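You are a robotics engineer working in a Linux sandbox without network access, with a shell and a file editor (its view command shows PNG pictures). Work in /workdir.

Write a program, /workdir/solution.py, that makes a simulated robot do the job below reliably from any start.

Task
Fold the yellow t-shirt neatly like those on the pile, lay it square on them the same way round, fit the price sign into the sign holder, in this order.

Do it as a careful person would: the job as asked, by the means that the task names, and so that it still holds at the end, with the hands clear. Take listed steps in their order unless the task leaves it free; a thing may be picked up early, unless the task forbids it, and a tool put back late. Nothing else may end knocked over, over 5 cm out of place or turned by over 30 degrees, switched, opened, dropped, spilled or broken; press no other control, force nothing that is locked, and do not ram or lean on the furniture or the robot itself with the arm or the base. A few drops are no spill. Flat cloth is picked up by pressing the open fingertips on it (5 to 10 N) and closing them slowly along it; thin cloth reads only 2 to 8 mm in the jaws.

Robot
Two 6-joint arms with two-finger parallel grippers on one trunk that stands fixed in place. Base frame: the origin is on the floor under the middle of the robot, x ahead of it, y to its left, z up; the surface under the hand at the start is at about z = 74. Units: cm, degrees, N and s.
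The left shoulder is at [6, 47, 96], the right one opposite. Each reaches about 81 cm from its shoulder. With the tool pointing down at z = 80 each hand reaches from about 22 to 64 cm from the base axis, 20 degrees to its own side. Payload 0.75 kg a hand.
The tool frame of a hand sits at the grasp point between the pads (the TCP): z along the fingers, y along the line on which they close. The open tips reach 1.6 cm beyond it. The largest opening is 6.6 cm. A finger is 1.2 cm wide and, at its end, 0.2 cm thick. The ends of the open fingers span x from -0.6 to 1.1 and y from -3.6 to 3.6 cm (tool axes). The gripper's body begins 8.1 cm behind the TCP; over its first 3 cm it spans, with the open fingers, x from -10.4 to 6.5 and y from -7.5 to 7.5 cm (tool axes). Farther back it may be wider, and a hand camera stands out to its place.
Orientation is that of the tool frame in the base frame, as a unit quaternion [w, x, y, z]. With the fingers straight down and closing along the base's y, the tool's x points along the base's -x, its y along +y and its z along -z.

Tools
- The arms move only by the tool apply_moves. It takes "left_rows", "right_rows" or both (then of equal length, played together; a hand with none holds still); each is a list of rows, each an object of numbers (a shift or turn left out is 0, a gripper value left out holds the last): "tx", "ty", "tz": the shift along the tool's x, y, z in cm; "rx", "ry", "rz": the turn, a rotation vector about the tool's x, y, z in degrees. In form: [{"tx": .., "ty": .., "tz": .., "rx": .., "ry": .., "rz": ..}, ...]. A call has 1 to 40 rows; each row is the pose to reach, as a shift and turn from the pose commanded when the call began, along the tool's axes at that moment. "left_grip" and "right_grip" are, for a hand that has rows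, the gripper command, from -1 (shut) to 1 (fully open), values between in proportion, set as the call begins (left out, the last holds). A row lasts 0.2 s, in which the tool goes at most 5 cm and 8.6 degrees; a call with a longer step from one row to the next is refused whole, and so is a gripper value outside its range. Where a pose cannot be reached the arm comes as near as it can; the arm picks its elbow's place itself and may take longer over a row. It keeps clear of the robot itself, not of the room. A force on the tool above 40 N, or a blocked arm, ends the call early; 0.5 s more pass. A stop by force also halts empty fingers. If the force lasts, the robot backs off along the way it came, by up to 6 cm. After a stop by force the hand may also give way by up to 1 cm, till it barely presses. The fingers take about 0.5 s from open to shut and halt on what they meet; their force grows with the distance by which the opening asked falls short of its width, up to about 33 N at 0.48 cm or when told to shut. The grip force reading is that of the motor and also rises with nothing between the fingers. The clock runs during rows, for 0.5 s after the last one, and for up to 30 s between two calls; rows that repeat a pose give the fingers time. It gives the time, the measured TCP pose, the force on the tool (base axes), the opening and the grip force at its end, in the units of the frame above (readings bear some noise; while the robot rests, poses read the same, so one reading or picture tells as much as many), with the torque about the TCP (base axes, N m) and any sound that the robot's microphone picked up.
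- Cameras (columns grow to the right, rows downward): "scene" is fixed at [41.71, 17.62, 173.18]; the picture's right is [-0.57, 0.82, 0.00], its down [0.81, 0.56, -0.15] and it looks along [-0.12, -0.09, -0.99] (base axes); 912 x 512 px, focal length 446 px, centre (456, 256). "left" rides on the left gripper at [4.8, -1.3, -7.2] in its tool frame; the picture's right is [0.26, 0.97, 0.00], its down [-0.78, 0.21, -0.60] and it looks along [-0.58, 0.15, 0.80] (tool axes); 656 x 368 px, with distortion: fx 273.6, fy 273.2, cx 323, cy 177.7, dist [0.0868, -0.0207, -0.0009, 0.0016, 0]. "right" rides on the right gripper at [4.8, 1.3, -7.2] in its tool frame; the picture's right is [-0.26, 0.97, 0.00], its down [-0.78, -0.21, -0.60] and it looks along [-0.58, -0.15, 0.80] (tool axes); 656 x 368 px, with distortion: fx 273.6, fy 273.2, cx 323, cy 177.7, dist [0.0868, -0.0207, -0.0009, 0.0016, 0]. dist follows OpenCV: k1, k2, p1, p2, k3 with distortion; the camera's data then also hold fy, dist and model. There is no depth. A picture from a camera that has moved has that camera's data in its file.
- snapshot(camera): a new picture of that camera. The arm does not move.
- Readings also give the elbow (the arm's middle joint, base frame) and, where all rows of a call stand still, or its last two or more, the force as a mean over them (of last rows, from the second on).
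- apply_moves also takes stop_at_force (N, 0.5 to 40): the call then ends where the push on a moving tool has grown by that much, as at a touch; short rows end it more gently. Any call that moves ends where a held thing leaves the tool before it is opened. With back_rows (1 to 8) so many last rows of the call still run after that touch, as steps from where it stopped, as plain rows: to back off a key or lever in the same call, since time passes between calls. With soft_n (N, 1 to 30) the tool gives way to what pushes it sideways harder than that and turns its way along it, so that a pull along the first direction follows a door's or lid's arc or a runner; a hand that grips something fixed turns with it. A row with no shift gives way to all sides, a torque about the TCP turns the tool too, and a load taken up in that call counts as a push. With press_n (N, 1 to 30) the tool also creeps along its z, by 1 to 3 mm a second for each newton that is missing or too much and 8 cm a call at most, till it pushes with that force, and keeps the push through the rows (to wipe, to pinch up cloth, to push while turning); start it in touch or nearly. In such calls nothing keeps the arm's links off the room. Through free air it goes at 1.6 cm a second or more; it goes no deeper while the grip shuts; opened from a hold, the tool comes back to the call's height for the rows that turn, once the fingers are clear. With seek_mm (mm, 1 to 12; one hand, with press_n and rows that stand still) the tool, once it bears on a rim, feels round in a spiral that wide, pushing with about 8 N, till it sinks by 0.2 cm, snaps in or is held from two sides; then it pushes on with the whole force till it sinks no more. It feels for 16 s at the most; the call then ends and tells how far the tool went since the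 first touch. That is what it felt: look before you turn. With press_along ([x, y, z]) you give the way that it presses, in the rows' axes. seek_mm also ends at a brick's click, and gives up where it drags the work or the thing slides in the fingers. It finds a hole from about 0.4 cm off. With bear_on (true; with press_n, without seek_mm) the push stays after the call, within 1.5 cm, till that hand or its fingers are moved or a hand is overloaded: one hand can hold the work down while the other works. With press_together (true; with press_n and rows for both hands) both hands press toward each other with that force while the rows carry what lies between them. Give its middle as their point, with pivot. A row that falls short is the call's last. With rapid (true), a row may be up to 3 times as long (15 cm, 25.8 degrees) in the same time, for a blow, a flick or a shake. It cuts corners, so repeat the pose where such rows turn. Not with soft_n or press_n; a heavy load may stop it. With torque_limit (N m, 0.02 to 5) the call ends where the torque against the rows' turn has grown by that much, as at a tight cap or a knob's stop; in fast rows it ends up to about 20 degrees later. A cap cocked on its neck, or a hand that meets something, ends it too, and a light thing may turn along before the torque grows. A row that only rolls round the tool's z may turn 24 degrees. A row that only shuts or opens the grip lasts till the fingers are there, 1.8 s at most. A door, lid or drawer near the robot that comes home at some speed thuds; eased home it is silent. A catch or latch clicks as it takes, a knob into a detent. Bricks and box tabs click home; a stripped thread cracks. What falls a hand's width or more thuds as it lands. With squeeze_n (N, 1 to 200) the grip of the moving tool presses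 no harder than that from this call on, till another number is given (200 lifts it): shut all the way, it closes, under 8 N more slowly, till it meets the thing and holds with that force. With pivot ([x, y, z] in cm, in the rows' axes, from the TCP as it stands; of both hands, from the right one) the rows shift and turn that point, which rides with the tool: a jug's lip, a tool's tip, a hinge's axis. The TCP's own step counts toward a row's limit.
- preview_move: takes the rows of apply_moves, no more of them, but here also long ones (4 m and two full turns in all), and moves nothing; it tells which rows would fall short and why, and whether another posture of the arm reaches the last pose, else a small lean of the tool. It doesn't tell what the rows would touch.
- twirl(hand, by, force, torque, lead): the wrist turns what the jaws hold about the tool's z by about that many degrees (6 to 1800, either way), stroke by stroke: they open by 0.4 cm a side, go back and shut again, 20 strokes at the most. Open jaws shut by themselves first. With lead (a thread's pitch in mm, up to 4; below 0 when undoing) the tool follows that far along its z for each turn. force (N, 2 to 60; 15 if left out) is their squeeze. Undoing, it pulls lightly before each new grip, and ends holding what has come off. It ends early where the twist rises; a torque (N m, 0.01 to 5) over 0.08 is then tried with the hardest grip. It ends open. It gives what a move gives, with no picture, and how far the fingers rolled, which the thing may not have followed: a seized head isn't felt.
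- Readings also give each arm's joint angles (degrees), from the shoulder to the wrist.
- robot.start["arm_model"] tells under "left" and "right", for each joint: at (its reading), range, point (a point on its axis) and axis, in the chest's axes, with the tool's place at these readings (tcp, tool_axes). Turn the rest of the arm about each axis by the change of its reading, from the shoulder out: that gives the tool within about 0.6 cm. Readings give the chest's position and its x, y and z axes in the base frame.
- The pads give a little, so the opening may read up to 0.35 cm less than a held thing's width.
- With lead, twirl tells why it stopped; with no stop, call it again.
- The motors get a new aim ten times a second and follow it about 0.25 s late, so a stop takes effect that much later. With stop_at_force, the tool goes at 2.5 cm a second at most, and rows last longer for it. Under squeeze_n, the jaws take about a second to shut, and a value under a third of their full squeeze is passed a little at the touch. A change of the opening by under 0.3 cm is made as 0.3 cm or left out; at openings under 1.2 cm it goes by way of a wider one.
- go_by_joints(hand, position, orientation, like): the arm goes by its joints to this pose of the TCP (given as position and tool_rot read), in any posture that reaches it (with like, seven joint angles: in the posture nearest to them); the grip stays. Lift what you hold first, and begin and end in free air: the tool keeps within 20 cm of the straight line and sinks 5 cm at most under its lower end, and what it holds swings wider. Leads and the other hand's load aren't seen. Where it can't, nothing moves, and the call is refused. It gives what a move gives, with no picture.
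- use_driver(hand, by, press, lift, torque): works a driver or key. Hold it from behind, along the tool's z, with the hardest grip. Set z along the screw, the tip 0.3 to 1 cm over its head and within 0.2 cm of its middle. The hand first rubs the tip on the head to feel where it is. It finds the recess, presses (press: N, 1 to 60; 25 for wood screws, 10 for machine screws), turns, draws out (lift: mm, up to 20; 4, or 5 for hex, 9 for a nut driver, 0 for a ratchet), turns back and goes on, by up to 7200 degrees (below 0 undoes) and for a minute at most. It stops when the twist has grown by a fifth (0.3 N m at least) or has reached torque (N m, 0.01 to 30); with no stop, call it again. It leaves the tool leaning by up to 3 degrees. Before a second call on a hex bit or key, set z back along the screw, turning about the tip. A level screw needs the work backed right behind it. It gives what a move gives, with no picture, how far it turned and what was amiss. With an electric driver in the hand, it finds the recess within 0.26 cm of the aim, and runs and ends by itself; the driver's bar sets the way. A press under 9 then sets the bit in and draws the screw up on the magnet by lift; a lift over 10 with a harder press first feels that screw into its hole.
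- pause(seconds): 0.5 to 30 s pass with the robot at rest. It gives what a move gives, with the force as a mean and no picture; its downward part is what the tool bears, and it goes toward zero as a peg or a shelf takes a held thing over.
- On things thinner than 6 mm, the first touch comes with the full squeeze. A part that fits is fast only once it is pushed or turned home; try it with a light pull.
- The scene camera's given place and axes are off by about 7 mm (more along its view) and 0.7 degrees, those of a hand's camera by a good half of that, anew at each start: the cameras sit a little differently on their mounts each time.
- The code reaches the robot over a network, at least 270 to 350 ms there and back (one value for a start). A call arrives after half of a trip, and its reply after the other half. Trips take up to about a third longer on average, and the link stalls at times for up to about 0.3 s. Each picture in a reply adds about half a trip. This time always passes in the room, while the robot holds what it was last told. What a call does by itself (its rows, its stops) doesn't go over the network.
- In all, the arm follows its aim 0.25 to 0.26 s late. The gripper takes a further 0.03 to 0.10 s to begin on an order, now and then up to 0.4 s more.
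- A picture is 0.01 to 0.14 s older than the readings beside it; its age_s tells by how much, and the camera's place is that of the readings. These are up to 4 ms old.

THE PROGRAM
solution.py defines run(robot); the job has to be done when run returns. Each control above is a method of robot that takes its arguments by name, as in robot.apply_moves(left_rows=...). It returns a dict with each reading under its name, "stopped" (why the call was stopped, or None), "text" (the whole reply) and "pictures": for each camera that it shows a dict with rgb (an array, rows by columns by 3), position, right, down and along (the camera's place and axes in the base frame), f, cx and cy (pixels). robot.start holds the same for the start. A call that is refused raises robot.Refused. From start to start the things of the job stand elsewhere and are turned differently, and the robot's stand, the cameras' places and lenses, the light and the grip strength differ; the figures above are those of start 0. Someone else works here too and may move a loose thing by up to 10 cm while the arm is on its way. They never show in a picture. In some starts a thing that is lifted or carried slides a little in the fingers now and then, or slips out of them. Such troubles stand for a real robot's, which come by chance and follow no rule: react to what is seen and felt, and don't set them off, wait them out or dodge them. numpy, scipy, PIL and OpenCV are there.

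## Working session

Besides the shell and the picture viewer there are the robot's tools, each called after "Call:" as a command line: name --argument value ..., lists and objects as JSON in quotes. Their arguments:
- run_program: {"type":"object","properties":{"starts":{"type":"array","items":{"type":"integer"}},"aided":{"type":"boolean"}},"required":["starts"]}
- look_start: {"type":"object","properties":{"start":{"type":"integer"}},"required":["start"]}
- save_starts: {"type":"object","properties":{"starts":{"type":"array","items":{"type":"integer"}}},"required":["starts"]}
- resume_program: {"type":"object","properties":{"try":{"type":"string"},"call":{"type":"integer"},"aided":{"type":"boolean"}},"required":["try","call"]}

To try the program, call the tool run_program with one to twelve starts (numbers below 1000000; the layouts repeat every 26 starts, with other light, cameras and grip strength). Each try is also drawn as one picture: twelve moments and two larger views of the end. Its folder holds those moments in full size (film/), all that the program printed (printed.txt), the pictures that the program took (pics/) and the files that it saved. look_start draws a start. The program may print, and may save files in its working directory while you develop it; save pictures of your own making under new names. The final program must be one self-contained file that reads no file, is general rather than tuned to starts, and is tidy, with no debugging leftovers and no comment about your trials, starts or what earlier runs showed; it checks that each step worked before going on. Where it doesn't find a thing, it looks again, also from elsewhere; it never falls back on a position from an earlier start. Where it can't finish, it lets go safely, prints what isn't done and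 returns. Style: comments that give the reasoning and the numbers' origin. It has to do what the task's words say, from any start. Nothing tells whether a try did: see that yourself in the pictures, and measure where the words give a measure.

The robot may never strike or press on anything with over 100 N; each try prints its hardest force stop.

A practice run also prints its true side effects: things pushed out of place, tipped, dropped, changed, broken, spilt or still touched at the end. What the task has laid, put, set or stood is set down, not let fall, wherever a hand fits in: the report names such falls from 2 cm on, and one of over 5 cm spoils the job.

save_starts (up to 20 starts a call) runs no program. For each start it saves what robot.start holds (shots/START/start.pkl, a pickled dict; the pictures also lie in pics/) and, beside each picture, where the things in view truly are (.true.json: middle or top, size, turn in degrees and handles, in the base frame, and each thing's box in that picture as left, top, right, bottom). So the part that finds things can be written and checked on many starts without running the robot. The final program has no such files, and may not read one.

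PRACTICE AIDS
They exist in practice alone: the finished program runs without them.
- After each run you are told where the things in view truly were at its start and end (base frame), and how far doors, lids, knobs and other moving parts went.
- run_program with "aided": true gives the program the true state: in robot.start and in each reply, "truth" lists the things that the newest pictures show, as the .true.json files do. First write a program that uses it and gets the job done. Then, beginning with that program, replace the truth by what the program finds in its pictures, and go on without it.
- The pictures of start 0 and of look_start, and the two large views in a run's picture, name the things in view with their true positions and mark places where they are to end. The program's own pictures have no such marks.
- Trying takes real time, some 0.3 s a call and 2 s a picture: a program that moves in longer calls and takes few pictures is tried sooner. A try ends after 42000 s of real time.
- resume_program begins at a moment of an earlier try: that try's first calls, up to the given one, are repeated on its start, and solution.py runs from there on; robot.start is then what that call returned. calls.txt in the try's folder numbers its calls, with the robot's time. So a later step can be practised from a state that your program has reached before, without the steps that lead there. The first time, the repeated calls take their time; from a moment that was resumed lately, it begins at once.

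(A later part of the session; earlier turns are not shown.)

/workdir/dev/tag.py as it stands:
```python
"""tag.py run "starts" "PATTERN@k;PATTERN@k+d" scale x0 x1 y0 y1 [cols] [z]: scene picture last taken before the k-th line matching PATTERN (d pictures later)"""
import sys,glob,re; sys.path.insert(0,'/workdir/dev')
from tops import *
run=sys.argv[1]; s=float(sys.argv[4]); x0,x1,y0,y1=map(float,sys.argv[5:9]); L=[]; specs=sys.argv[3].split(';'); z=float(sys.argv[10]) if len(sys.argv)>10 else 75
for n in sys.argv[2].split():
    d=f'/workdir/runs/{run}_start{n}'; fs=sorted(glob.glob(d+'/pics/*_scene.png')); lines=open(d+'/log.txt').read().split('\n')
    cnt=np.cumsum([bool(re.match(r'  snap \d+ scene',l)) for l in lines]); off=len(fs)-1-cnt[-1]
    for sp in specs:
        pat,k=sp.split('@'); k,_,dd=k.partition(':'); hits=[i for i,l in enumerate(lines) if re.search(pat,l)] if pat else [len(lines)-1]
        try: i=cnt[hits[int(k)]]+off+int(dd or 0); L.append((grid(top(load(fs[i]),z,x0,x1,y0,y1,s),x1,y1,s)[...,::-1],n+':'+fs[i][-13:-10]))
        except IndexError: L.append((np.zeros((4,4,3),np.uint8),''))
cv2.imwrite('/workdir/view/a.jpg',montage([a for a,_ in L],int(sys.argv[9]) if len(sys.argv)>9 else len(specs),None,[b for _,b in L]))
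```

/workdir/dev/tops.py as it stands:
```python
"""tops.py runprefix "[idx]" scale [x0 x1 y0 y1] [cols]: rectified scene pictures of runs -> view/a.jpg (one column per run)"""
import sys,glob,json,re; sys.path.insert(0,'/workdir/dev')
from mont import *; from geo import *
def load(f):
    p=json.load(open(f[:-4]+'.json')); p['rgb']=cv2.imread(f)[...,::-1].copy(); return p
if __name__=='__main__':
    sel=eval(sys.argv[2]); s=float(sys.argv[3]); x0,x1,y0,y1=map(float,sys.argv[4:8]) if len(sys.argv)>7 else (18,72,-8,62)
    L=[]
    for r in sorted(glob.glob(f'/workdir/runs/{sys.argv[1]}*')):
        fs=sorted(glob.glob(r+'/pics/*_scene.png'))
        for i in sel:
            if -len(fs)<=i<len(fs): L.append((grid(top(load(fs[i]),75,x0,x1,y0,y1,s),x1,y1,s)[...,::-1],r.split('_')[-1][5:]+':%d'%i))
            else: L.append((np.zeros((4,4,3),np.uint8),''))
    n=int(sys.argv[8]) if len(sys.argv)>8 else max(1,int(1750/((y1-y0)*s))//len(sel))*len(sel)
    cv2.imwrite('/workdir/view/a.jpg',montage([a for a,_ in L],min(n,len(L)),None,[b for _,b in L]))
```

```bash
cd /workdir && ls runs | grep ^033; for n in 53 55 56 58 59 62 67 70 72 74 75 77; do echo "== $n"; grep -E "^(FLAT \(|DOUBLED \(|HELD AT|   REL|TROUBLE|TIPS)" runs/033_start$n/log.txt | cut -c1-230; done
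```

```text
033_start53
033_start55
033_start56
033_start58
033_start59
033_start62
033_start67
033_start70
033_start72
033_start74
033_start75
033_start77
== 53
TIPS 1.1 0.5
TIPS 1.3 0.5
FLAT (54.0 16.9 h-60.0) (49.0 34.3 h-66.9) 1.0 0.8844279 1.0 [24.03 -0.4  24.95  1.16]
DOUBLED (46.2 0.1 h12.4) (41.1 -1.0 h12.4) [-5.19  0.05] 22.76 1.0 0.51884294
DOUBLED (46.2 0.1 h12.4) (39.1 2.2 h12.4) [-6.44  3.64] 20.42 0.97 0.5462314
TROUBLE the shirt does not lie neatly doubled
   REL [7.0, 21.1, 10.7, -8.2, -5.2, -14.9, -5.7, 17.8, -1.3, 3.7] [-10.5, -13.7, 10.9, -8.7, 7.0, 21.1, -13.2, 17.6] 81.7
== 55
TIPS 0.7 1.7
TIPS 0.5 0.7
TIPS 0.5 0.7
FLAT (56.6 16.9 h-50.0) (48.4 33.9 h-66.2) 0.74 0.78447545 1.0 [26.13 -0.98 27.32  0.5 ]
DOUBLED (43.1 -3.6 h7.4) (42.5 -3.5 h7.4) [-0.57  0.23] 1.03 1.0 0.5617674
HELD AT [ 2.97 -9.27 79.12] [18.57 -8.69 78.87]
   REL [4.1, -1.2, 8.5, -5.7, -2.4, 0.2, 0.1, -0.0, 10.1, -0.4] [-9.9, -9.9, 10.7, -6.9, 7.8, 10.0, -11.5, 10.4] 82.6
   REL [4.0, -1.3, 8.5, -5.7, -2.5, 0.1, -0.0, -0.2, 10.0, -0.6] [-10.0, -9.9, 10.6, -7.0, 7.2, 10.4, -11.5, 10.4] 82.6
== 56
TIPS 0.7 0.9
TIPS 1.2 0.6
TIPS 1.1 0.9
TIPS 1.1 0.9
FLAT (49.6 24.9 h-50.0) (32.8 43.3 h-50.5) 1.0 0.50154084 1.0 [26.18 -0.18 27.22  1.45]
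DOUBLED (46.2 0.3 h6.5) (44.0 0.1 h6.5) [-2.19  0.07] 1.4 1.0 0.5984935
HELD AT [ 4.14 -9.6  79.62] [17.78 -8.87 78.77]
   REL [9.6, 0.8, 8.3, 0.0, -0.6, 1.7, 4.8, 0.0, 10.7, -1.4] [-8.6, -9.6, 11.8, -6.6, 10.3, 8.4, -8.8, 8.1] 82.8
   REL [9.8, 1.0, 8.5, 0.3, -0.5, 1.9, 4.9, 0.2, 10.9, -1.0] [-8.2, -9.6, 12.1, -6.4, 10.3, 8.8, -8.6, 8.3] 82.8
== 58
TIPS 3.1 0.8
TIPS 0.8 1.1
TIPS 0.8 1.1
FLAT (54.3 20.9 h-55.0) (42.4 40.3 h-58.2) 1.0 0.7779193 0.95 [25.63  1.48 26.78  3.15]
DOUBLED (46.1 -0.3 h-3.2) (44.6 1.3 h-3.2) [-1.62  1.54] -0.41 1.0 0.45004588
HELD AT [ 3.91 -9.34 79.33] [18.52 -8.63 78.99]
   REL [10.7, 4.9, 9.1, -5.6, 1.8, -1.8, 1.6, -1.4, 10.5, -0.7] [-7.0, -10.8, 12.7, -7.9, 11.0, 10.0, -10.2, 9.1] 82.3
   REL [10.7, 5.1, 9.2, -5.5, 1.8, -1.6, 1.7, -1.3, 10.6, -0.5] [-6.7, -10.8, 12.8, -7.7, 11.0, 10.2, -10.2, 9.1] 82.7
== 59
TIPS 1.9 1.3
TIPS 0.6 1.0
TIPS 0.7 0.7
FLAT (56.3 17.9 h-55.0) (45.4 37.8 h-60.2) 0.94 0.68611383 1.0 [25.78  1.71 27.01  3.44]
DOUBLED (45.9 -2.8 h-9.2) (45.2 -1.5 h-9.2) [-0.94  1.2 ] 1.11 1.0 0.67693526
HELD AT [ 3.05 -9.3  78.7 ] [18.48 -8.59 78.95]
   REL [7.7, 2.3, 6.9, -2.2, -1.6, -0.2, -0.4, 1.6, 9.7, 0.5] [-9.6, -10.3, 10.1, -7.7, 10.3, 9.3, -11.9, 6.7] 82.9
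   REL [7.7, 2.5, 7.0, -2.1, -1.5, -0.1, -0.4, 1.8, 9.9, 0.6] [-9.5, -10.4, 10.3, -7.5, 10.3, 9.5, -11.8, 6.6] 82.9
== 62
TIPS 1.4 0.4
TIPS 0.4 0.7
FLAT (51.3 20.9 h-55.0) (40.2 41.6 h-59.8) 1.0 0.70859003 1.0 [26.12  0.06 27.36  1.7 ]
DOUBLED (43.3 -1.6 h22.8) (40.9 -1.6 h22.8) [-2.22  0.93] 5.15 1.0 0.62664264
HELD AT [ 4.01 -9.91 79.35] [17.48 -8.67 78.98]
   REL [10.3, 3.2, 8.3, -2.6, -2.8, -0.2, 2.6, -1.1, 10.5, -0.9] [-8.1, -11.3, 12.7, -6.3, 9.8, 10.2, -8.2, 9.7] 82.7
   REL [10.3, 3.2, 8.3, -2.6, -2.8, -0.2, 2.6, -1.1, 10.5, -0.9] [-8.1, -11.3, 12.7, -6.3, 9.8, 10.2, -8.2, 9.7] 82.7
== 67
TIPS 0.6 1.2
TIPS 1.4 0.3
TIPS 1.4 0.3
FLAT (56.9 19.3 h-35.0) (39.5 32.2 h-35.7) 1.0 0.7380149 1.0 [26.02  1.56 27.29  3.34]
DOUBLED (46.7 -1.5 h-1.8) (46.0 0.2 h-1.8) [-0.76  1.66] -3.48 1.0 0.4832424
HELD AT [ 2.86 -9.21 78.76] [18.55 -8.76 78.99]
   REL [7.8, 0.7, 6.1, 0.1, -1.7, 3.6, -2.1, 3.3, 10.7, -0.5] [-9.4, -9.8, 11.2, -7.1, 12.0, 6.9, -10.0, 7.6] 83.3
   REL [8.3, 0.8, 6.5, 0.2, -1.2, 3.3, -1.7, 3.1, 11.1, -0.4] [-8.5, -10.4, 11.9, -7.0, 12.3, 7.2, -9.8, 7.2] 83.3
== 70
TIPS 0.4 0.5
TIPS 0.9 1.5
TIPS 1.3 1.6
TIPS 1.3 1.6
FLAT (54.3 20.9 h-55.0) (39.6 40.8 h-54.5) 1.0 0.487864 1.0 [ 2.636e+01 -2.000e-02  2.750e+01  1.660e+00]
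DOUBLED (48.5 0.7 h-10.9) (48.0 0.6 h-10.9) [-0.5  -0.23] -1.97 1.0 0.703742
HELD AT [ 2.44 -9.3  78.93] [18.32 -8.54 79.01]
   REL [-8.1, -8.4, -12.3, 2.1, 0.6, 3.2, 1.1, -0.4, 11.7, -3.3] [-10.9, -9.1, 10.7, -7.5, 10.7, 6.2, -13.8, 9.0] 83.3
   REL [-7.7, -9.0, -12.1, 0.7, 0.5, 3.3, 1.4, -0.5, 12.3, -2.8] [-10.6, -9.9, 11.0, -7.3, 10.6, 6.6, -16.0, 7.7] 83.2
== 72
TIPS 0.8 1.2
TIPS 1.2 1.4
TIPS 1.2 1.4
FLAT (51.7 22.0 h-20.0) (29.2 29.2 h-22.3) 1.0 0.68859154 1.0 [26.05  1.4  27.2   3.07]
DOUBLED (47.7 -2.5 h3.6) (46.0 -1.2 h3.6) [-1.62  1.5 ] 6.36 1.0 0.5916059
HELD AT [ 3.9  -9.29 79.35] [18.64 -8.63 79.08]
   REL [7.8, 1.0, 8.4, -2.3, 2.2, -0.6, -1.5, 2.8, 12.3, -0.7] [-6.6, -10.6, 11.4, -8.1, 12.3, 7.0, -9.1, 10.2] 82.1
   REL [7.8, 0.8, 8.4, -2.4, 2.2, -0.7, -1.4, 2.7, 12.3, -0.9] [-6.5, -10.6, 11.3, -8.3, 12.4, 6.8, -9.1, 10.3] 82.0
== 74
TIPS 1.2 1.4
TIPS 1.1 0.9
TIPS 1.1 0.9
FLAT (55.3 17.9 h-55.0) (43.5 37.7 h-60.1) 1.0 0.6881869 1.0 [26.11  1.11 27.37  2.8 ]
DOUBLED (47.7 -1.2 h-7.1) (46.7 0.6 h-7.1) [-1.27  1.72] 4.84 1.0 0.60458034
HELD AT [ 3.42 -9.1  78.97] [18.3  -8.56 78.71]
   REL [8.3, 3.3, 7.7, -1.2, -4.2, -2.1, 1.8, 1.0, 9.8, -0.1] [-8.5, -10.7, 10.4, -7.6, 8.7, 9.0, -10.6, 8.8] 82.6
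   REL [8.3, 3.5, 7.7, -1.0, -4.2, -2.0, 1.8, 1.1, 9.8, -0.0] [-8.5, -10.7, 10.5, -7.5, 8.7, 9.1, -10.7, 8.8] 82.6
== 75
TIPS 0.3 0.5
TIPS 0.6 0.4
TIPS 0.6 0.4
FLAT (56.3 16.9 h-55.0) (45.0 36.6 h-60.2) 1.0 0.80825335 1.0 [25.79  2.13 26.2   3.02]
DOUBLED (47.7 -1.8 h0.8) (44.7 -0.1 h0.8) [-2.9  1.8] -4.68 1.0 0.44574615
HELD AT [ 5.51 -9.1  78.8 ] [18.39 -8.39 79.01]
TROUBLE the shirt slipped from the fingers
   REL [6.0, -0.4, 11.2, 6.7, 1.3, 8.4, -1.1, 2.0, 15.0, 12.1] [1.6, -2.0, 15.8, 7.2, 1.1, 19.8, -7.3, 9.9] 83.1
== 77
TIPS 0.5 0.6
TIPS 0.9 0.5
```

```bash
cd /workdir && python3 dev/tag.py 033 "55 56 58 59 62 67" "^FLAT \(@0;^DOUBLED \(@0;^STATE laid@0;@0" 6 38 78 -26 24 8 79
```

```text
(no output)
```

View /workdir/view/a.jpg

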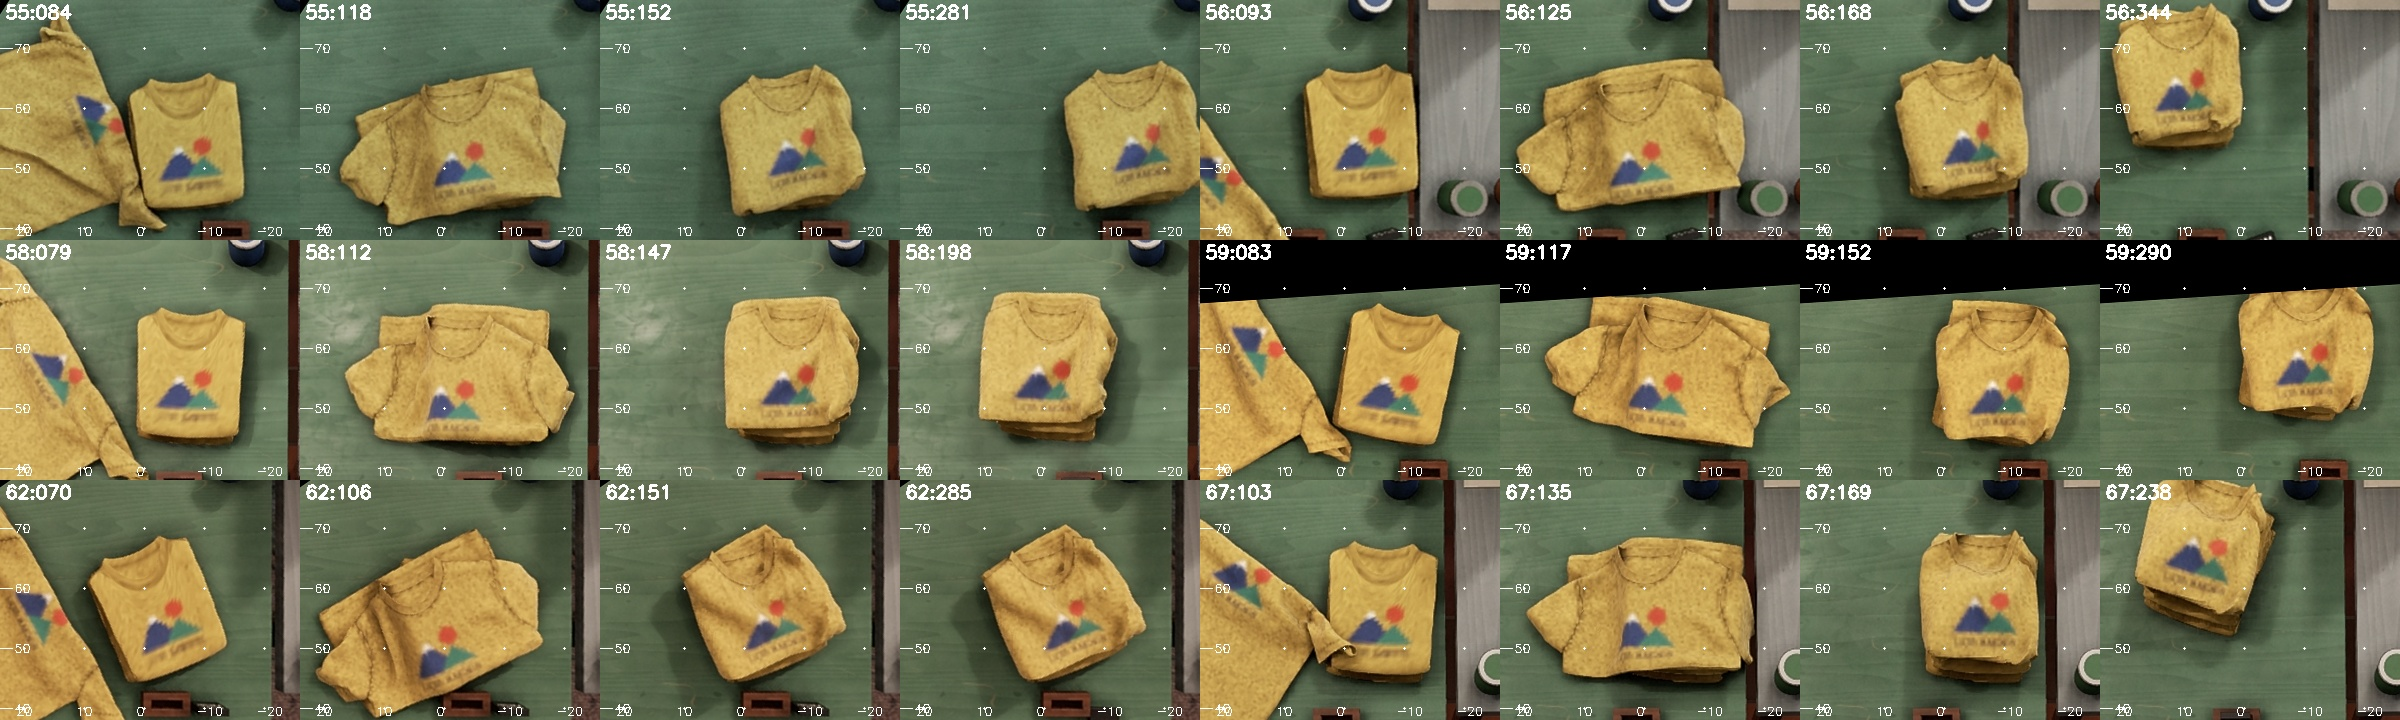

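```bash
cd /workdir && python3 dev/tag.py 033 "53 70 75 72 74" "^FLAT \(@0:-1;^FLAT \(@0;^DOUBLED \(@0:-1;^DOUBLED \(@0;^DOUBLED \(@0:1;^STATE (laid|home)@0" 5 25 78 -26 50 6 77
```

```text
(no output)
```

View /workdir/view/a.jpg

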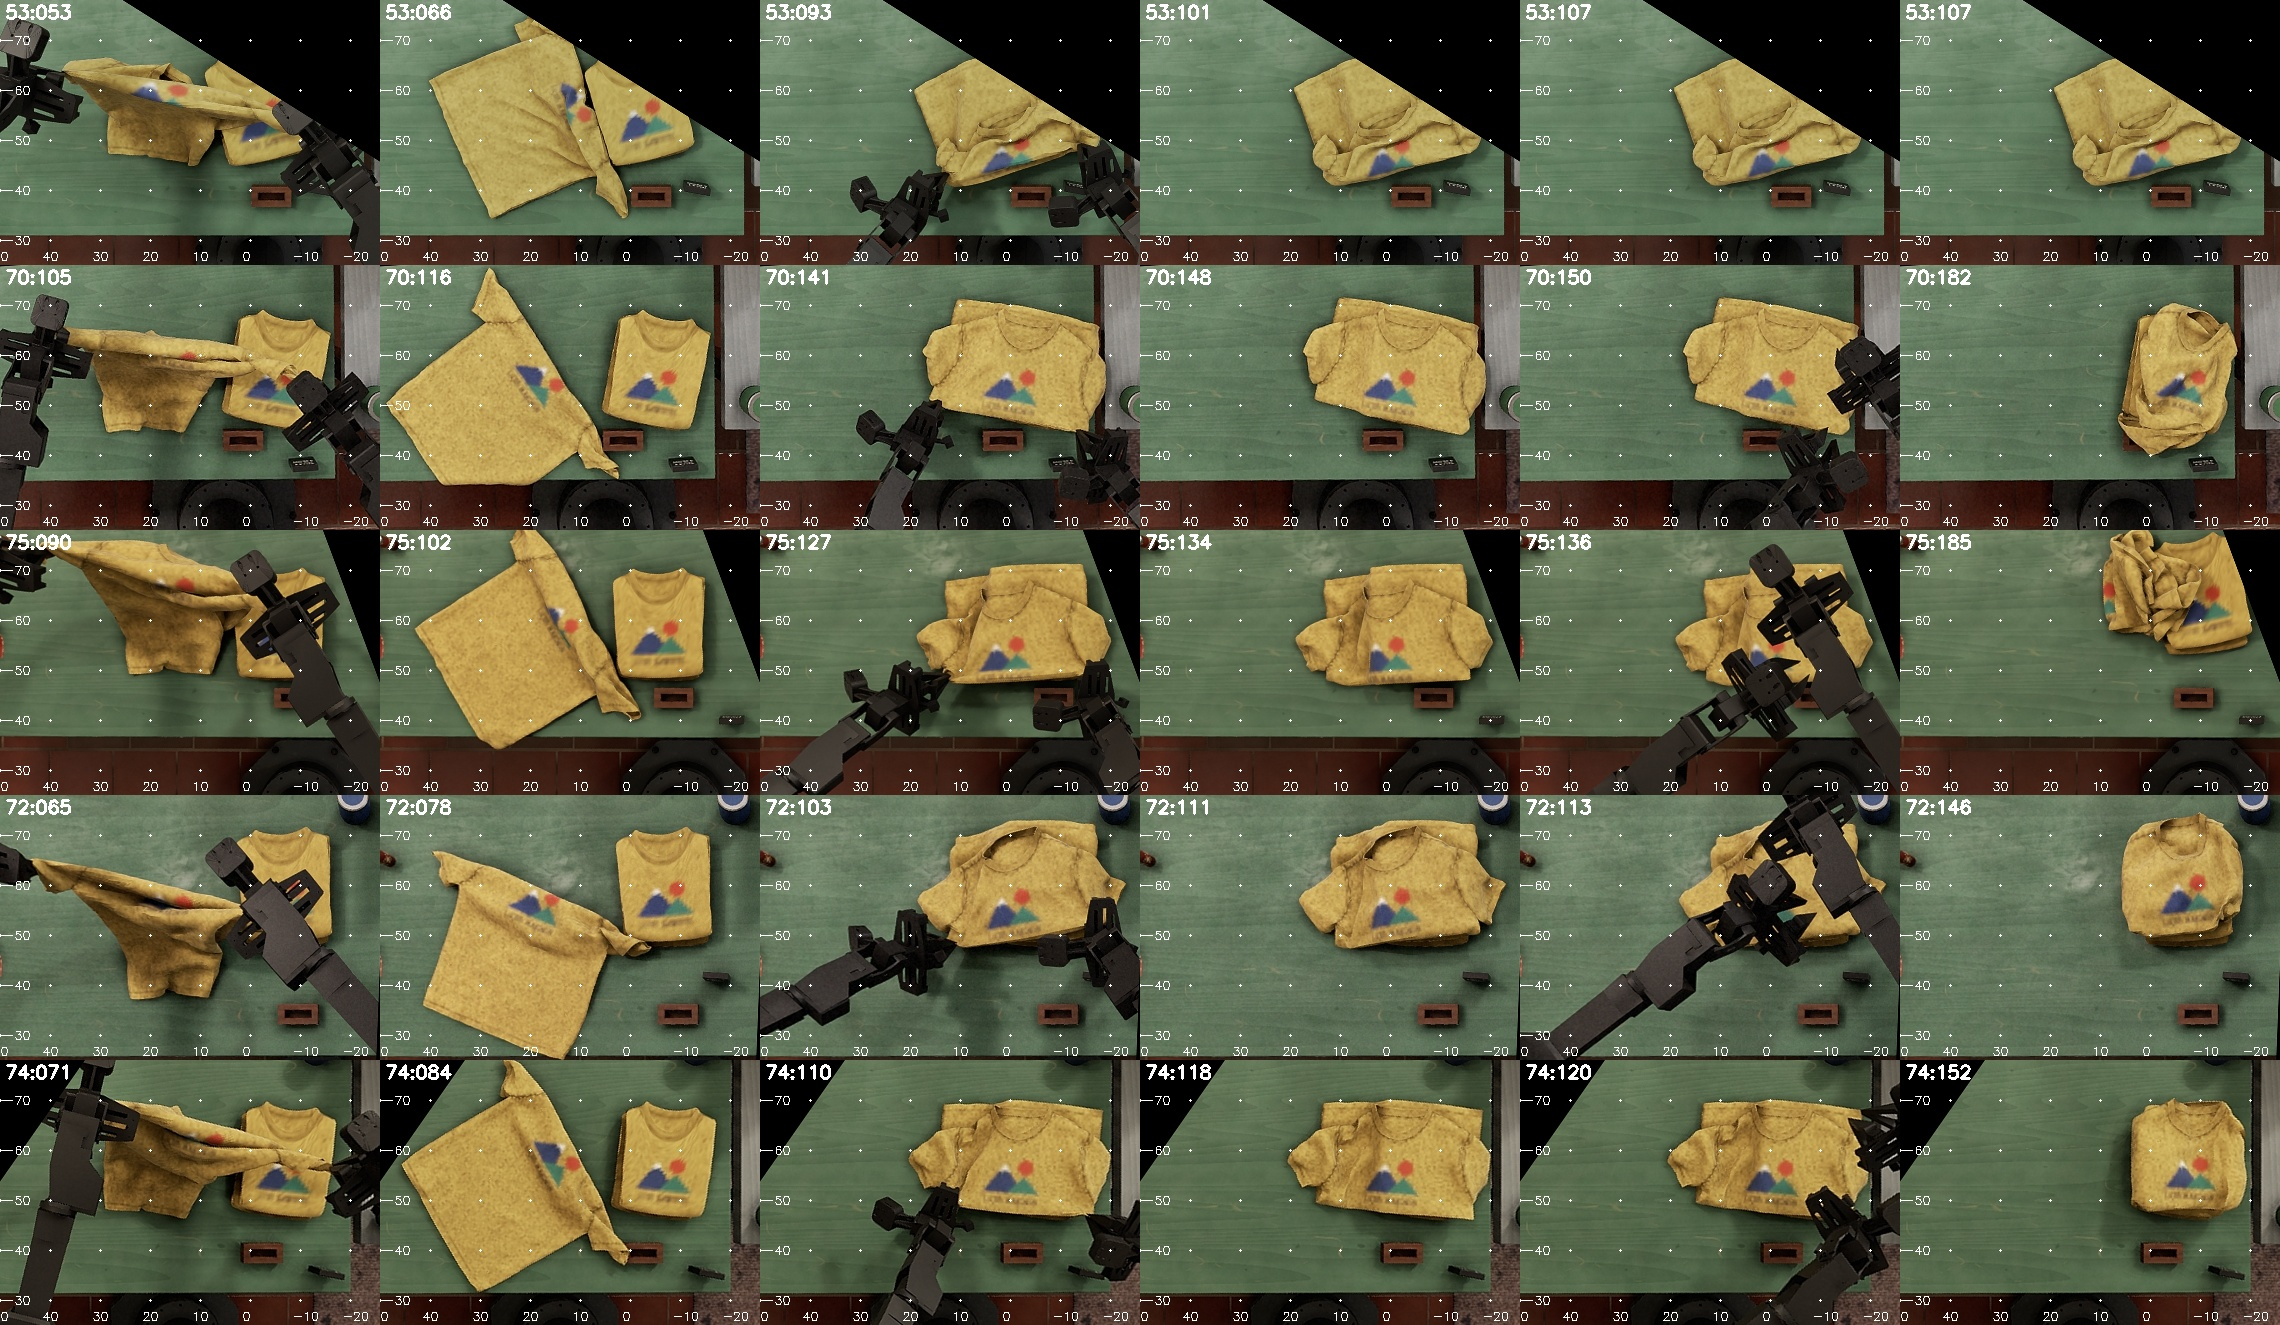

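```bash
cd /workdir && for n in 70 75; do echo "== $n"; awk '/^DOUBLED \(/{f=1} f{print} /^STATE|^TROUBLE/{if(f)exit}' runs/033_start$n/log.txt | cut -c1-250 | grep -v miss | head -34; done
```

```text
== 70
DOUBLED (48.5 0.7 h-10.9) (48.0 0.6 h-10.9) [-0.5  -0.23] -1.97 1.0 0.703742
[129 hover t=281.5 w=2272] r [ 64.1 -12.3  92. ] e[-0.3 -0.4 -1. ] F[-8 -4 -1] o2.51 g0.2 q[37 -1 60  0] | l [48.4 -8.7 91.7] e[-0.1  0.4 -1.3] F[-4  7 -1] o2.48 g0.0 q[38 -1 50  0] 
  snap 130 scene ('own', [[72.2, 9.6, 75.0], [66.0, -18.0, 75.5], [52.8, -18.3, 73.5], [60.5, 14.8, 74.1]], [68.2, -3.8, 78.8], 79.9) ([58.0, -6.0], -11.0) ([57.8, -5.8], -14.0)
DISTURBED 0.0
[131 pinch t=284.0 w=2277] r [ 63.4 -12.4  82.1] e[-0.1 -0.2 -0.4] F[0 1 1] o6.01 g0.1 q[56 -6 36  8] | l [47.4 -8.6 82.1] e[ 0.1  0.2 -0.5] F[ 1 -2  1] o3.99 g0.0 q[ 50 -40  39  58] 
[132 pinch t=285.4 w=2304] r [ 63.6 -12.3  80.5] e[-0.1 -0.2  0.1] F[-6 -4  8] o6.01 g0.0 q[56 -6 34  8] | l [47.3 -8.6 80.2] e[ 0.1  0.4 -0.2] F[-2  6  6] o3.96 g0.1 q[ 50 -42  37  60] 
[133 pinch t=287.2 w=2364] r [ 63.6 -12.3  80.5] e[-0.  -0.2  0.1] F[-6 -3  6] o5.97 g0.0 q[56 -6 34  8] 
[134 pinch t=288.8 w=2415] r [ 63.3 -11.6  80.3] e[-0.3  0.6 -0.1] F[-6  0  7] o1.25 g1.3 q[56 -6 33  8] 
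[135 pinch t=290.4 w=2458] r [ 63.3 -11.5  80.3] e[-0.   0.1  0.3] F[-9 -4  8] o0.49 g4.2 q[56 -6 33  8] 
[136 pinch t=296.2 w=2631] r [ 63.3 -11.5  80.3] e[0.  0.1 0.3] F[-7 -3  9] o0.46 g3.8 q[56 -6 33  8] 
[137 pinch t=298.0 w=2688] l [47.4 -8.8 80.3] e[ 0.2  0.3 -0.2] F[-2  4  7] o3.96 g0.1 q[ 49 -43  37  61] 
[138 pinch t=299.8 w=2734] l [47.4 -8.9 80.2] e[-0.  -0.1 -0.1] F[0 1 6] o1.39 g0.9 q[ 49 -43  37  61] 
[139 pinch t=301.4 w=2777] l [47.6 -8.8 80.2] e[0.1 0.  0.3] F[-2  3  3] o0.4 g1.5 q[ 49 -43  36  61] ['stopped in row 1 (left hand): the held thing left the tool; the commanded pose is now the measured one']
[140 pinch t=302.4 w=2801] l [47.5 -8.8 80.2] e[-0. -0.  0.] F[0 2 4] o0.23 g21.9 q[ 49 -43  37  60] 
HELD AT [ 2.44 -9.3  78.93] [18.32 -8.54 79.01]
[141 carry t=304.6 w=2841] l [47.4 -8.7 90.7] e[-0.   0.1 -1.9] F[ 4 -6 -2] o0.2 g21.9 q[62 -2 23 27] | r [ 63.  -11.4  90.4] e[-0.4  0.1 -2.1] F[-1  0 -3] o0.4 g2.4 q[50 -1 48  5] 
[142 carry t=307.9 w=2894] l [ 49.2  -9.6 123. ] e[ 0.4  0.6 -0.4] F[-2  5 -6] o0.2 g22.0 q[36 -1 24 27] | r [ 64.3 -11.9 119.3] e[-0.1  0.7 -1.2] F[-3  0  0] o0.3 g21.7 q[35  0 46  3] 
[143 carry t=309.2 w=2914] l [ 49.1  -9.5 120.9] e[0.2 0.6 0.5] F[ 3 -2  0] o0.2 g22.6 q[38 -1 27 27] | r [ 64.2 -12.2 117.6] e[-0.2  0.5  0.1] F[3 4 3] o0.3 g21.8 q[37  0 47  3] 
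[144 carry t=310.6 w=2927] l [ 47.8  -8.8 115.2] e[0.1 0.6 0.5] F[-3  6 -3] o0.2 g21.7 q[38 -1 41 27] | r [ 62.8 -13.7 113.8] e[-0.5  0.2  1.1] F[-5 -2 -3] o0.3 g22.1 q[37 -1 58  3] 
[145 carry t=312.0 w=2940] l [ 48.8  -5.6 111.3] e[0.  0.3 0.9] F[ 2 -3  1] o0.2 g21.8 q[39 -1 52 25] | r [ 64.1 -10.2 109.4] e[-0.4 -0.2  1.6] F[0 2 3] o0.3 g22.0 q[39  0 50  4] 
[146 carry t=313.4 w=2955] l [ 49.8  -1.8 104.1] e[ 0.2 -0.1 -1.7] F[ 5 -6  0] o0.2 g21.9 q[62  0 38 22] | r [ 64.8  -5.7 103.8] e[-0.4 -0.2  1. ] F[-7 -5 -2] o0.3 g22.0 q[37 -1 43  7] 
[147 carry t=314.9 w=2970] l [ 50.5   3.3 102.2] e[ 0.1  0.1 -1.7] F[ 5 -6 -1] o0.2 g21.8 q[77  0 30 17] | r [65.6 -0.6 99.9] e[-0.5  0.2  1. ] F[-8 -6  0] o0.3 g22.1 q[37 -1 26 10] 
[148 carry t=316.4 w=2985] l [51.   6.7 97.8] e[-0.   0.1 -1.3] F[ 6 -4 -1] o0.2 g21.2 q[88  0 19 14] | r [66.3  2.6 94.9] e[-0.4  0.2  1.1] F[-7 -5  1] o0.3 g22.0 q[33 -1 14 11] 
[149 carry t=317.5 w=2995] l [51.1  6.7 97.8] e[-0.   0.1 -1.1] F[ 4 -2 -1] o0.2 g21.5 q[88  1 19 14] | r [66.3  2.7 94.6] e[-0.3  0.4  1.2] F[-9 -5  1] o0.3 g22.0 q[32 -1 15 11] 
[150 carry t=319.1 w=3015] l [49.6 -0.4 93.9] e[-0.   0.7  0.4] F[-1  3 -1] o0.2 g22.3 q[80 -1 17 21] | r [64.4 -4.9 87. ] e[-0.7  0.8 -1.1] F[-4  1 -1] o0.3 g21.7 q[36 -1 42  8] 
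[151 carry t=320.9 w=3035] l [48.2 -9.2 85.9] e[0.2 0.3 0.8] F[-2  5  1] o0.2 g22.0 q[62 -1 16 27] | r [ 63.9 -13.2  83.6] e[-0.5  0.4 -1.6] F[ 5  4 -2] o0.3 g22.5 q[56 -1 37  2] 
[152 carry t=322.1 w=3050] l [ 47.7 -11.1  82.5] e[0.2 0.3 0.7] F[-3  4  1] o0.2 g21.5 q[56 -1 15 28] | r [ 63.3 -15.1  82.4] e[-0.4  0.2 -1.5] F[ 5  4 -1] o0.3 g22.2 q[64 -1 32  2] 
[153 carry t=323.1 w=3062] l [ 47.7 -11.2  82.5] e[0.2 0.1 0.7] F[-3  5  2] o0.2 g21.8 q[56  0 15 27] | r [ 63.3 -15.1  82.4] e[-0.4 -0.  -1.4] F[ 1  1 -1] o0.3 g22.1 q[64 -1 32  2] 
[154 release t=324.3 w=3076] l [ 47.6 -11.3  82.5] e[0.1 0.  0.8] F[0 1 2] o2.51 g0.0 q[56  0 15 27] | r [ 63.3 -15.1  82.4] e[-0.4  0.  -1.4] F[ 6  3 -2] o2.51 g0.1 q[64  0 32  1] 
[155 release t=325.9 w=3091] l [ 47.3 -10.8  88.1] e[-0.2  0.4 -2.6] F[-2  1 -3] o2.51 g0.0 q[55 -1 24 28] | r [ 63.5 -15.3  91. ] e[-0.2 -0.1 -1.8] F[ 0 -1 -3] o2.51 g0.1 q[58 -1 44  2] 
[156 park t=327.1 w=3092] l [ 47.5 -11.1  93.3] e[-0.1  0.1 -2.7] F[ 0  0 -2] o2.51 g0.0 q[49  0 32 27] | r [ 63.6 -15.2  94. ] e[-0.1 -0.1 -2. ] F[ 0  0 -1] o2.51 g0.1 q[54 -1 50  2] 
[157 park t=329.7 w=3094] l [ 32.5  62.3 109.1] e[ 0.5  0.2 -0.9] F[4 2 2] o2.51 g0.0 q[94 -1 96  0] 
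[158 park t=331.8 w=3095] r [ 32.4 -62.3 109.2] e[ 0.5 -0.2 -0.8] F[ 4 -1  1] o2.51 g0.1 q[94 -1 96  0] 
  snap 159 scene ('own', [[48.8, -12.8, 78.8], [46.6, -1.7, 74.2], [59.5, -3.0, 81.1], [59.3, -6.7, 78.2]], [69.2, -11.5, 79.8], 83.3)
== 75
DOUBLED (47.7 -1.8 h0.8) (44.7 -0.1 h0.8) [-2.9  1.8] -4.68 1.0 0.44574615
[113 hover t=235.2 w=1976] r [62.7 -9.3 91.8] e[-0.5 -0.3 -1.2] F[-6 -5  0] o2.54 g0.1 q[41 -1 54  0] | l [49.5 -8.7 91.8] e[-0.2  0.4 -1.2] F[-5  6  0] o2.54 g0.1 q[40  0 46  0] 
  snap 114 scene ('own', [[67.8, 14.0, 74.6], [70.2, -15.1, 77.7], [57.0, -17.6, 74.1], [54.7, 18.5, 74.6]], [65.5, 0.4, 78.8], 80.0) ([58.9, -6.3], 1.0) ([58.7, -6.1], -1.0)
DISTURBED 0.0
[115 pinch t=237.8 w=1978] r [62.1 -9.6 82.1] e[-0.3  0.1 -0.3] F[1 2 1] o5.94 g0.1 q[ 55   5  37 -10] | l [48.6 -8.2 81.6] e[-0.   0.4 -0.7] F[0 0 1] o4.03 g0.1 q[ 44 -37  42  57] 
[116 pinch t=239.8 w=2002] r [62.3 -9.5 80.3] e[-0.5  0.1 -0.1] F[-8 -4  6] o5.97 g0.3 q[ 54   6  35 -10] | l [48.7 -8.6 79.7] e[ 0.   0.4 -0.5] F[-4  8  5] o3.99 g0.7 q[ 42 -38  42  58] 
[117 pinch t=241.7 w=2041] r [62.4 -9.5 80.3] e[-0.4  0.1 -0.1] F[-6 -4  7] o5.97 g0.3 q[ 54   6  35 -10] 
[118 pinch t=243.7 w=2085] r [62.2 -9.  80.3] e[-0.3  0.6  0. ] F[-9 -3  7] o1.29 g1.9 q[ 53   6  35 -10] 
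[119 pinch t=245.3 w=2112] r [62.3 -8.9 80.2] e[0.1 0.  0.3] F[-12  -5  10] o0.49 g6.8 q[ 53   6  35 -10] 
[120 pinch t=246.3 w=2131] r [62.3 -8.9 80.2] e[0.1 0.1 0.3] F[-12  -5  10] o0.4 g33.4 q[ 53   6  35 -11] 
[121 pinch t=248.1 w=2171] l [48.8 -8.6 79.6] e[ 0.2  0.4 -0.5] F[-2  5  7] o3.96 g0.3 q[ 41 -39  41  58] 
[122 pinch t=250.3 w=2239] l [49.4 -8.4 79.7] e[0.6 0.2 0.1] F[1 6 7] o1.16 g1.8 q[ 42 -39  41  59] 
[123 pinch t=252.1 w=2301] l [49.5 -8.4 79.8] e[ 0.1 -0.   0.4] F[ 2 -2  3] o0.43 g5.3 q[ 41 -40  40  59] ['stopped in row 1 (left hand): the held thing left the tool; the commanded pose is now the measured one']
[124 pinch t=257.9 w=2483] l [49.5 -8.4 79.8] e[0.1 0.  0. ] F[ 2 -1  1] o0.43 g4.9 q[ 41 -40  40  59] 
HELD AT [ 5.51 -9.1  78.8 ] [18.39 -8.39 79.01]
[125 carry t=260.2 w=2543] l [49.6 -8.2 90.9] e[ 0.   0.2 -1.8] F[ 5 -4 -1] o0.43 g4.9 q[57  2 26 28] | r [62.  -8.8 90.2] e[-0.3 -0.1 -2.3] F[-1 -1 -1] o0.4 g33.1 q[47  0 49 -5] 
   GAP 126 0.0 8 12
[126 carry t=263.4 w=2614] l [ 52.7 -10.5 121.2] e[ 0.4 -0.3 -2.6] F[ -5   5 -11] o0.43 g4.4 q[30  3 16 26] | r [ 64.8 -11.  122.1] e[-1.1  0.8  1.5] F[-4  2  6] o0.4 g32.8 q[37  0 36 -6] 
   GAP 127 -0.2 0 2
[127 carry t=264.8 w=2645] l [ 53.4 -11.3 119.5] e[ 0.2  0.  -1.2] F[-6  6 -8] o0.43 g5.3 q[30  3 13 26] | r [ 65.3 -12.  119.9] e[-0.6 -0.2  2.3] F[2 0 8] o0.4 g33.4 q[39  0 38 -7] 
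   GAP 128 -0.5 0 3
[128 carry t=266.2 w=2670] l [ 53.4 -11.4 114. ] e[ 0.6 -0.3 -2. ] F[ 6 -6 -1] o0.4 g4.7 q[34  2 18 27] | r [ 64.9 -12.6 111.9] e[-0.3 -0.2  1.5] F[-7 -4 -2] o0.4 g32.6 q[38  0 51 -8] 
   GAP 129 0.2 0 3
[129 carry t=267.7 w=2695] l [ 52.4  -7.  109.9] e[ 0.5 -0.1 -2.6] F[ 2 -1 -2] o0.4 g4.3 q[37  2 42 25] | r [ 64.6  -8.7 108.7] e[-0.5  0.1  1.4] F[-4 -1  0] o0.4 g33.3 q[39 -1 46 -6] 
   GAP 130 0.9 0 3
[130 carry t=269.1 w=2721] l [ 52.7  -3.  107. ] e[ 0.7 -0.  -2. ] F[ 8 -6  1] o0.4 g4.2 q[42  2 49 23] | r [ 64.6  -4.6 104. ] e[-0.5  0.1  1.1] F[-9 -4 -1] o0.4 g33.5 q[38 -1 40 -4] 
[131 carry t=270.6 w=2741] l [ 52.3   1.7 102.5] e[ 0.5  0.2 -1.7] F[ 8 -4 -1] o0.4 g4.8 q[68  2 34 20] | r [ 64.6   0.2 100.4] e[-0.6  0.3  1.7] F[-2  0  2] o0.4 g33.3 q[37 -1 28 -1] 
[132 carry t=272.1 w=2761] l [52.2  5.4 97.2] e[ 0.3  0.2 -1.9] F[ 8 -5 -2] o0.4 g4.1 q[82  3 22 17] | r [64.6  3.8 94.6] e[-0.5  0.5  1.5] F[-10  -5   3] o0.4 g32.4 q[37  0 13  1] 
[133 carry t=273.1 w=2778] l [52.2  5.5 97.2] e[ 0.   0.5 -2.3] F[ 3  0 -4] o0.4 g4.2 q[82  3 22 17] | r [64.5  3.8 94.1] e[-0.5  0.6  1.2] F[-7 -5  2] o0.4 g33.4 q[36 -1 14  2] 
   GAP 134 0.9 2 4
[134 carry t=275.1 w=2818] l [52.2  0.4 97.2] e[-0.3  3.4  2.3] F[-1  1 -2] o0.0 g26.1 q[73  3 23 20] | r [64.8 -1.7 88. ] e[-0.2  3.1 -0.2] F[-4 -3  0] o0.4 g32.6 q[40  0 27 -2] ['stopped in row 3 (left hand): the held thing left the tool; the comma
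TROUBLE the shirt slipped from the fingers
```

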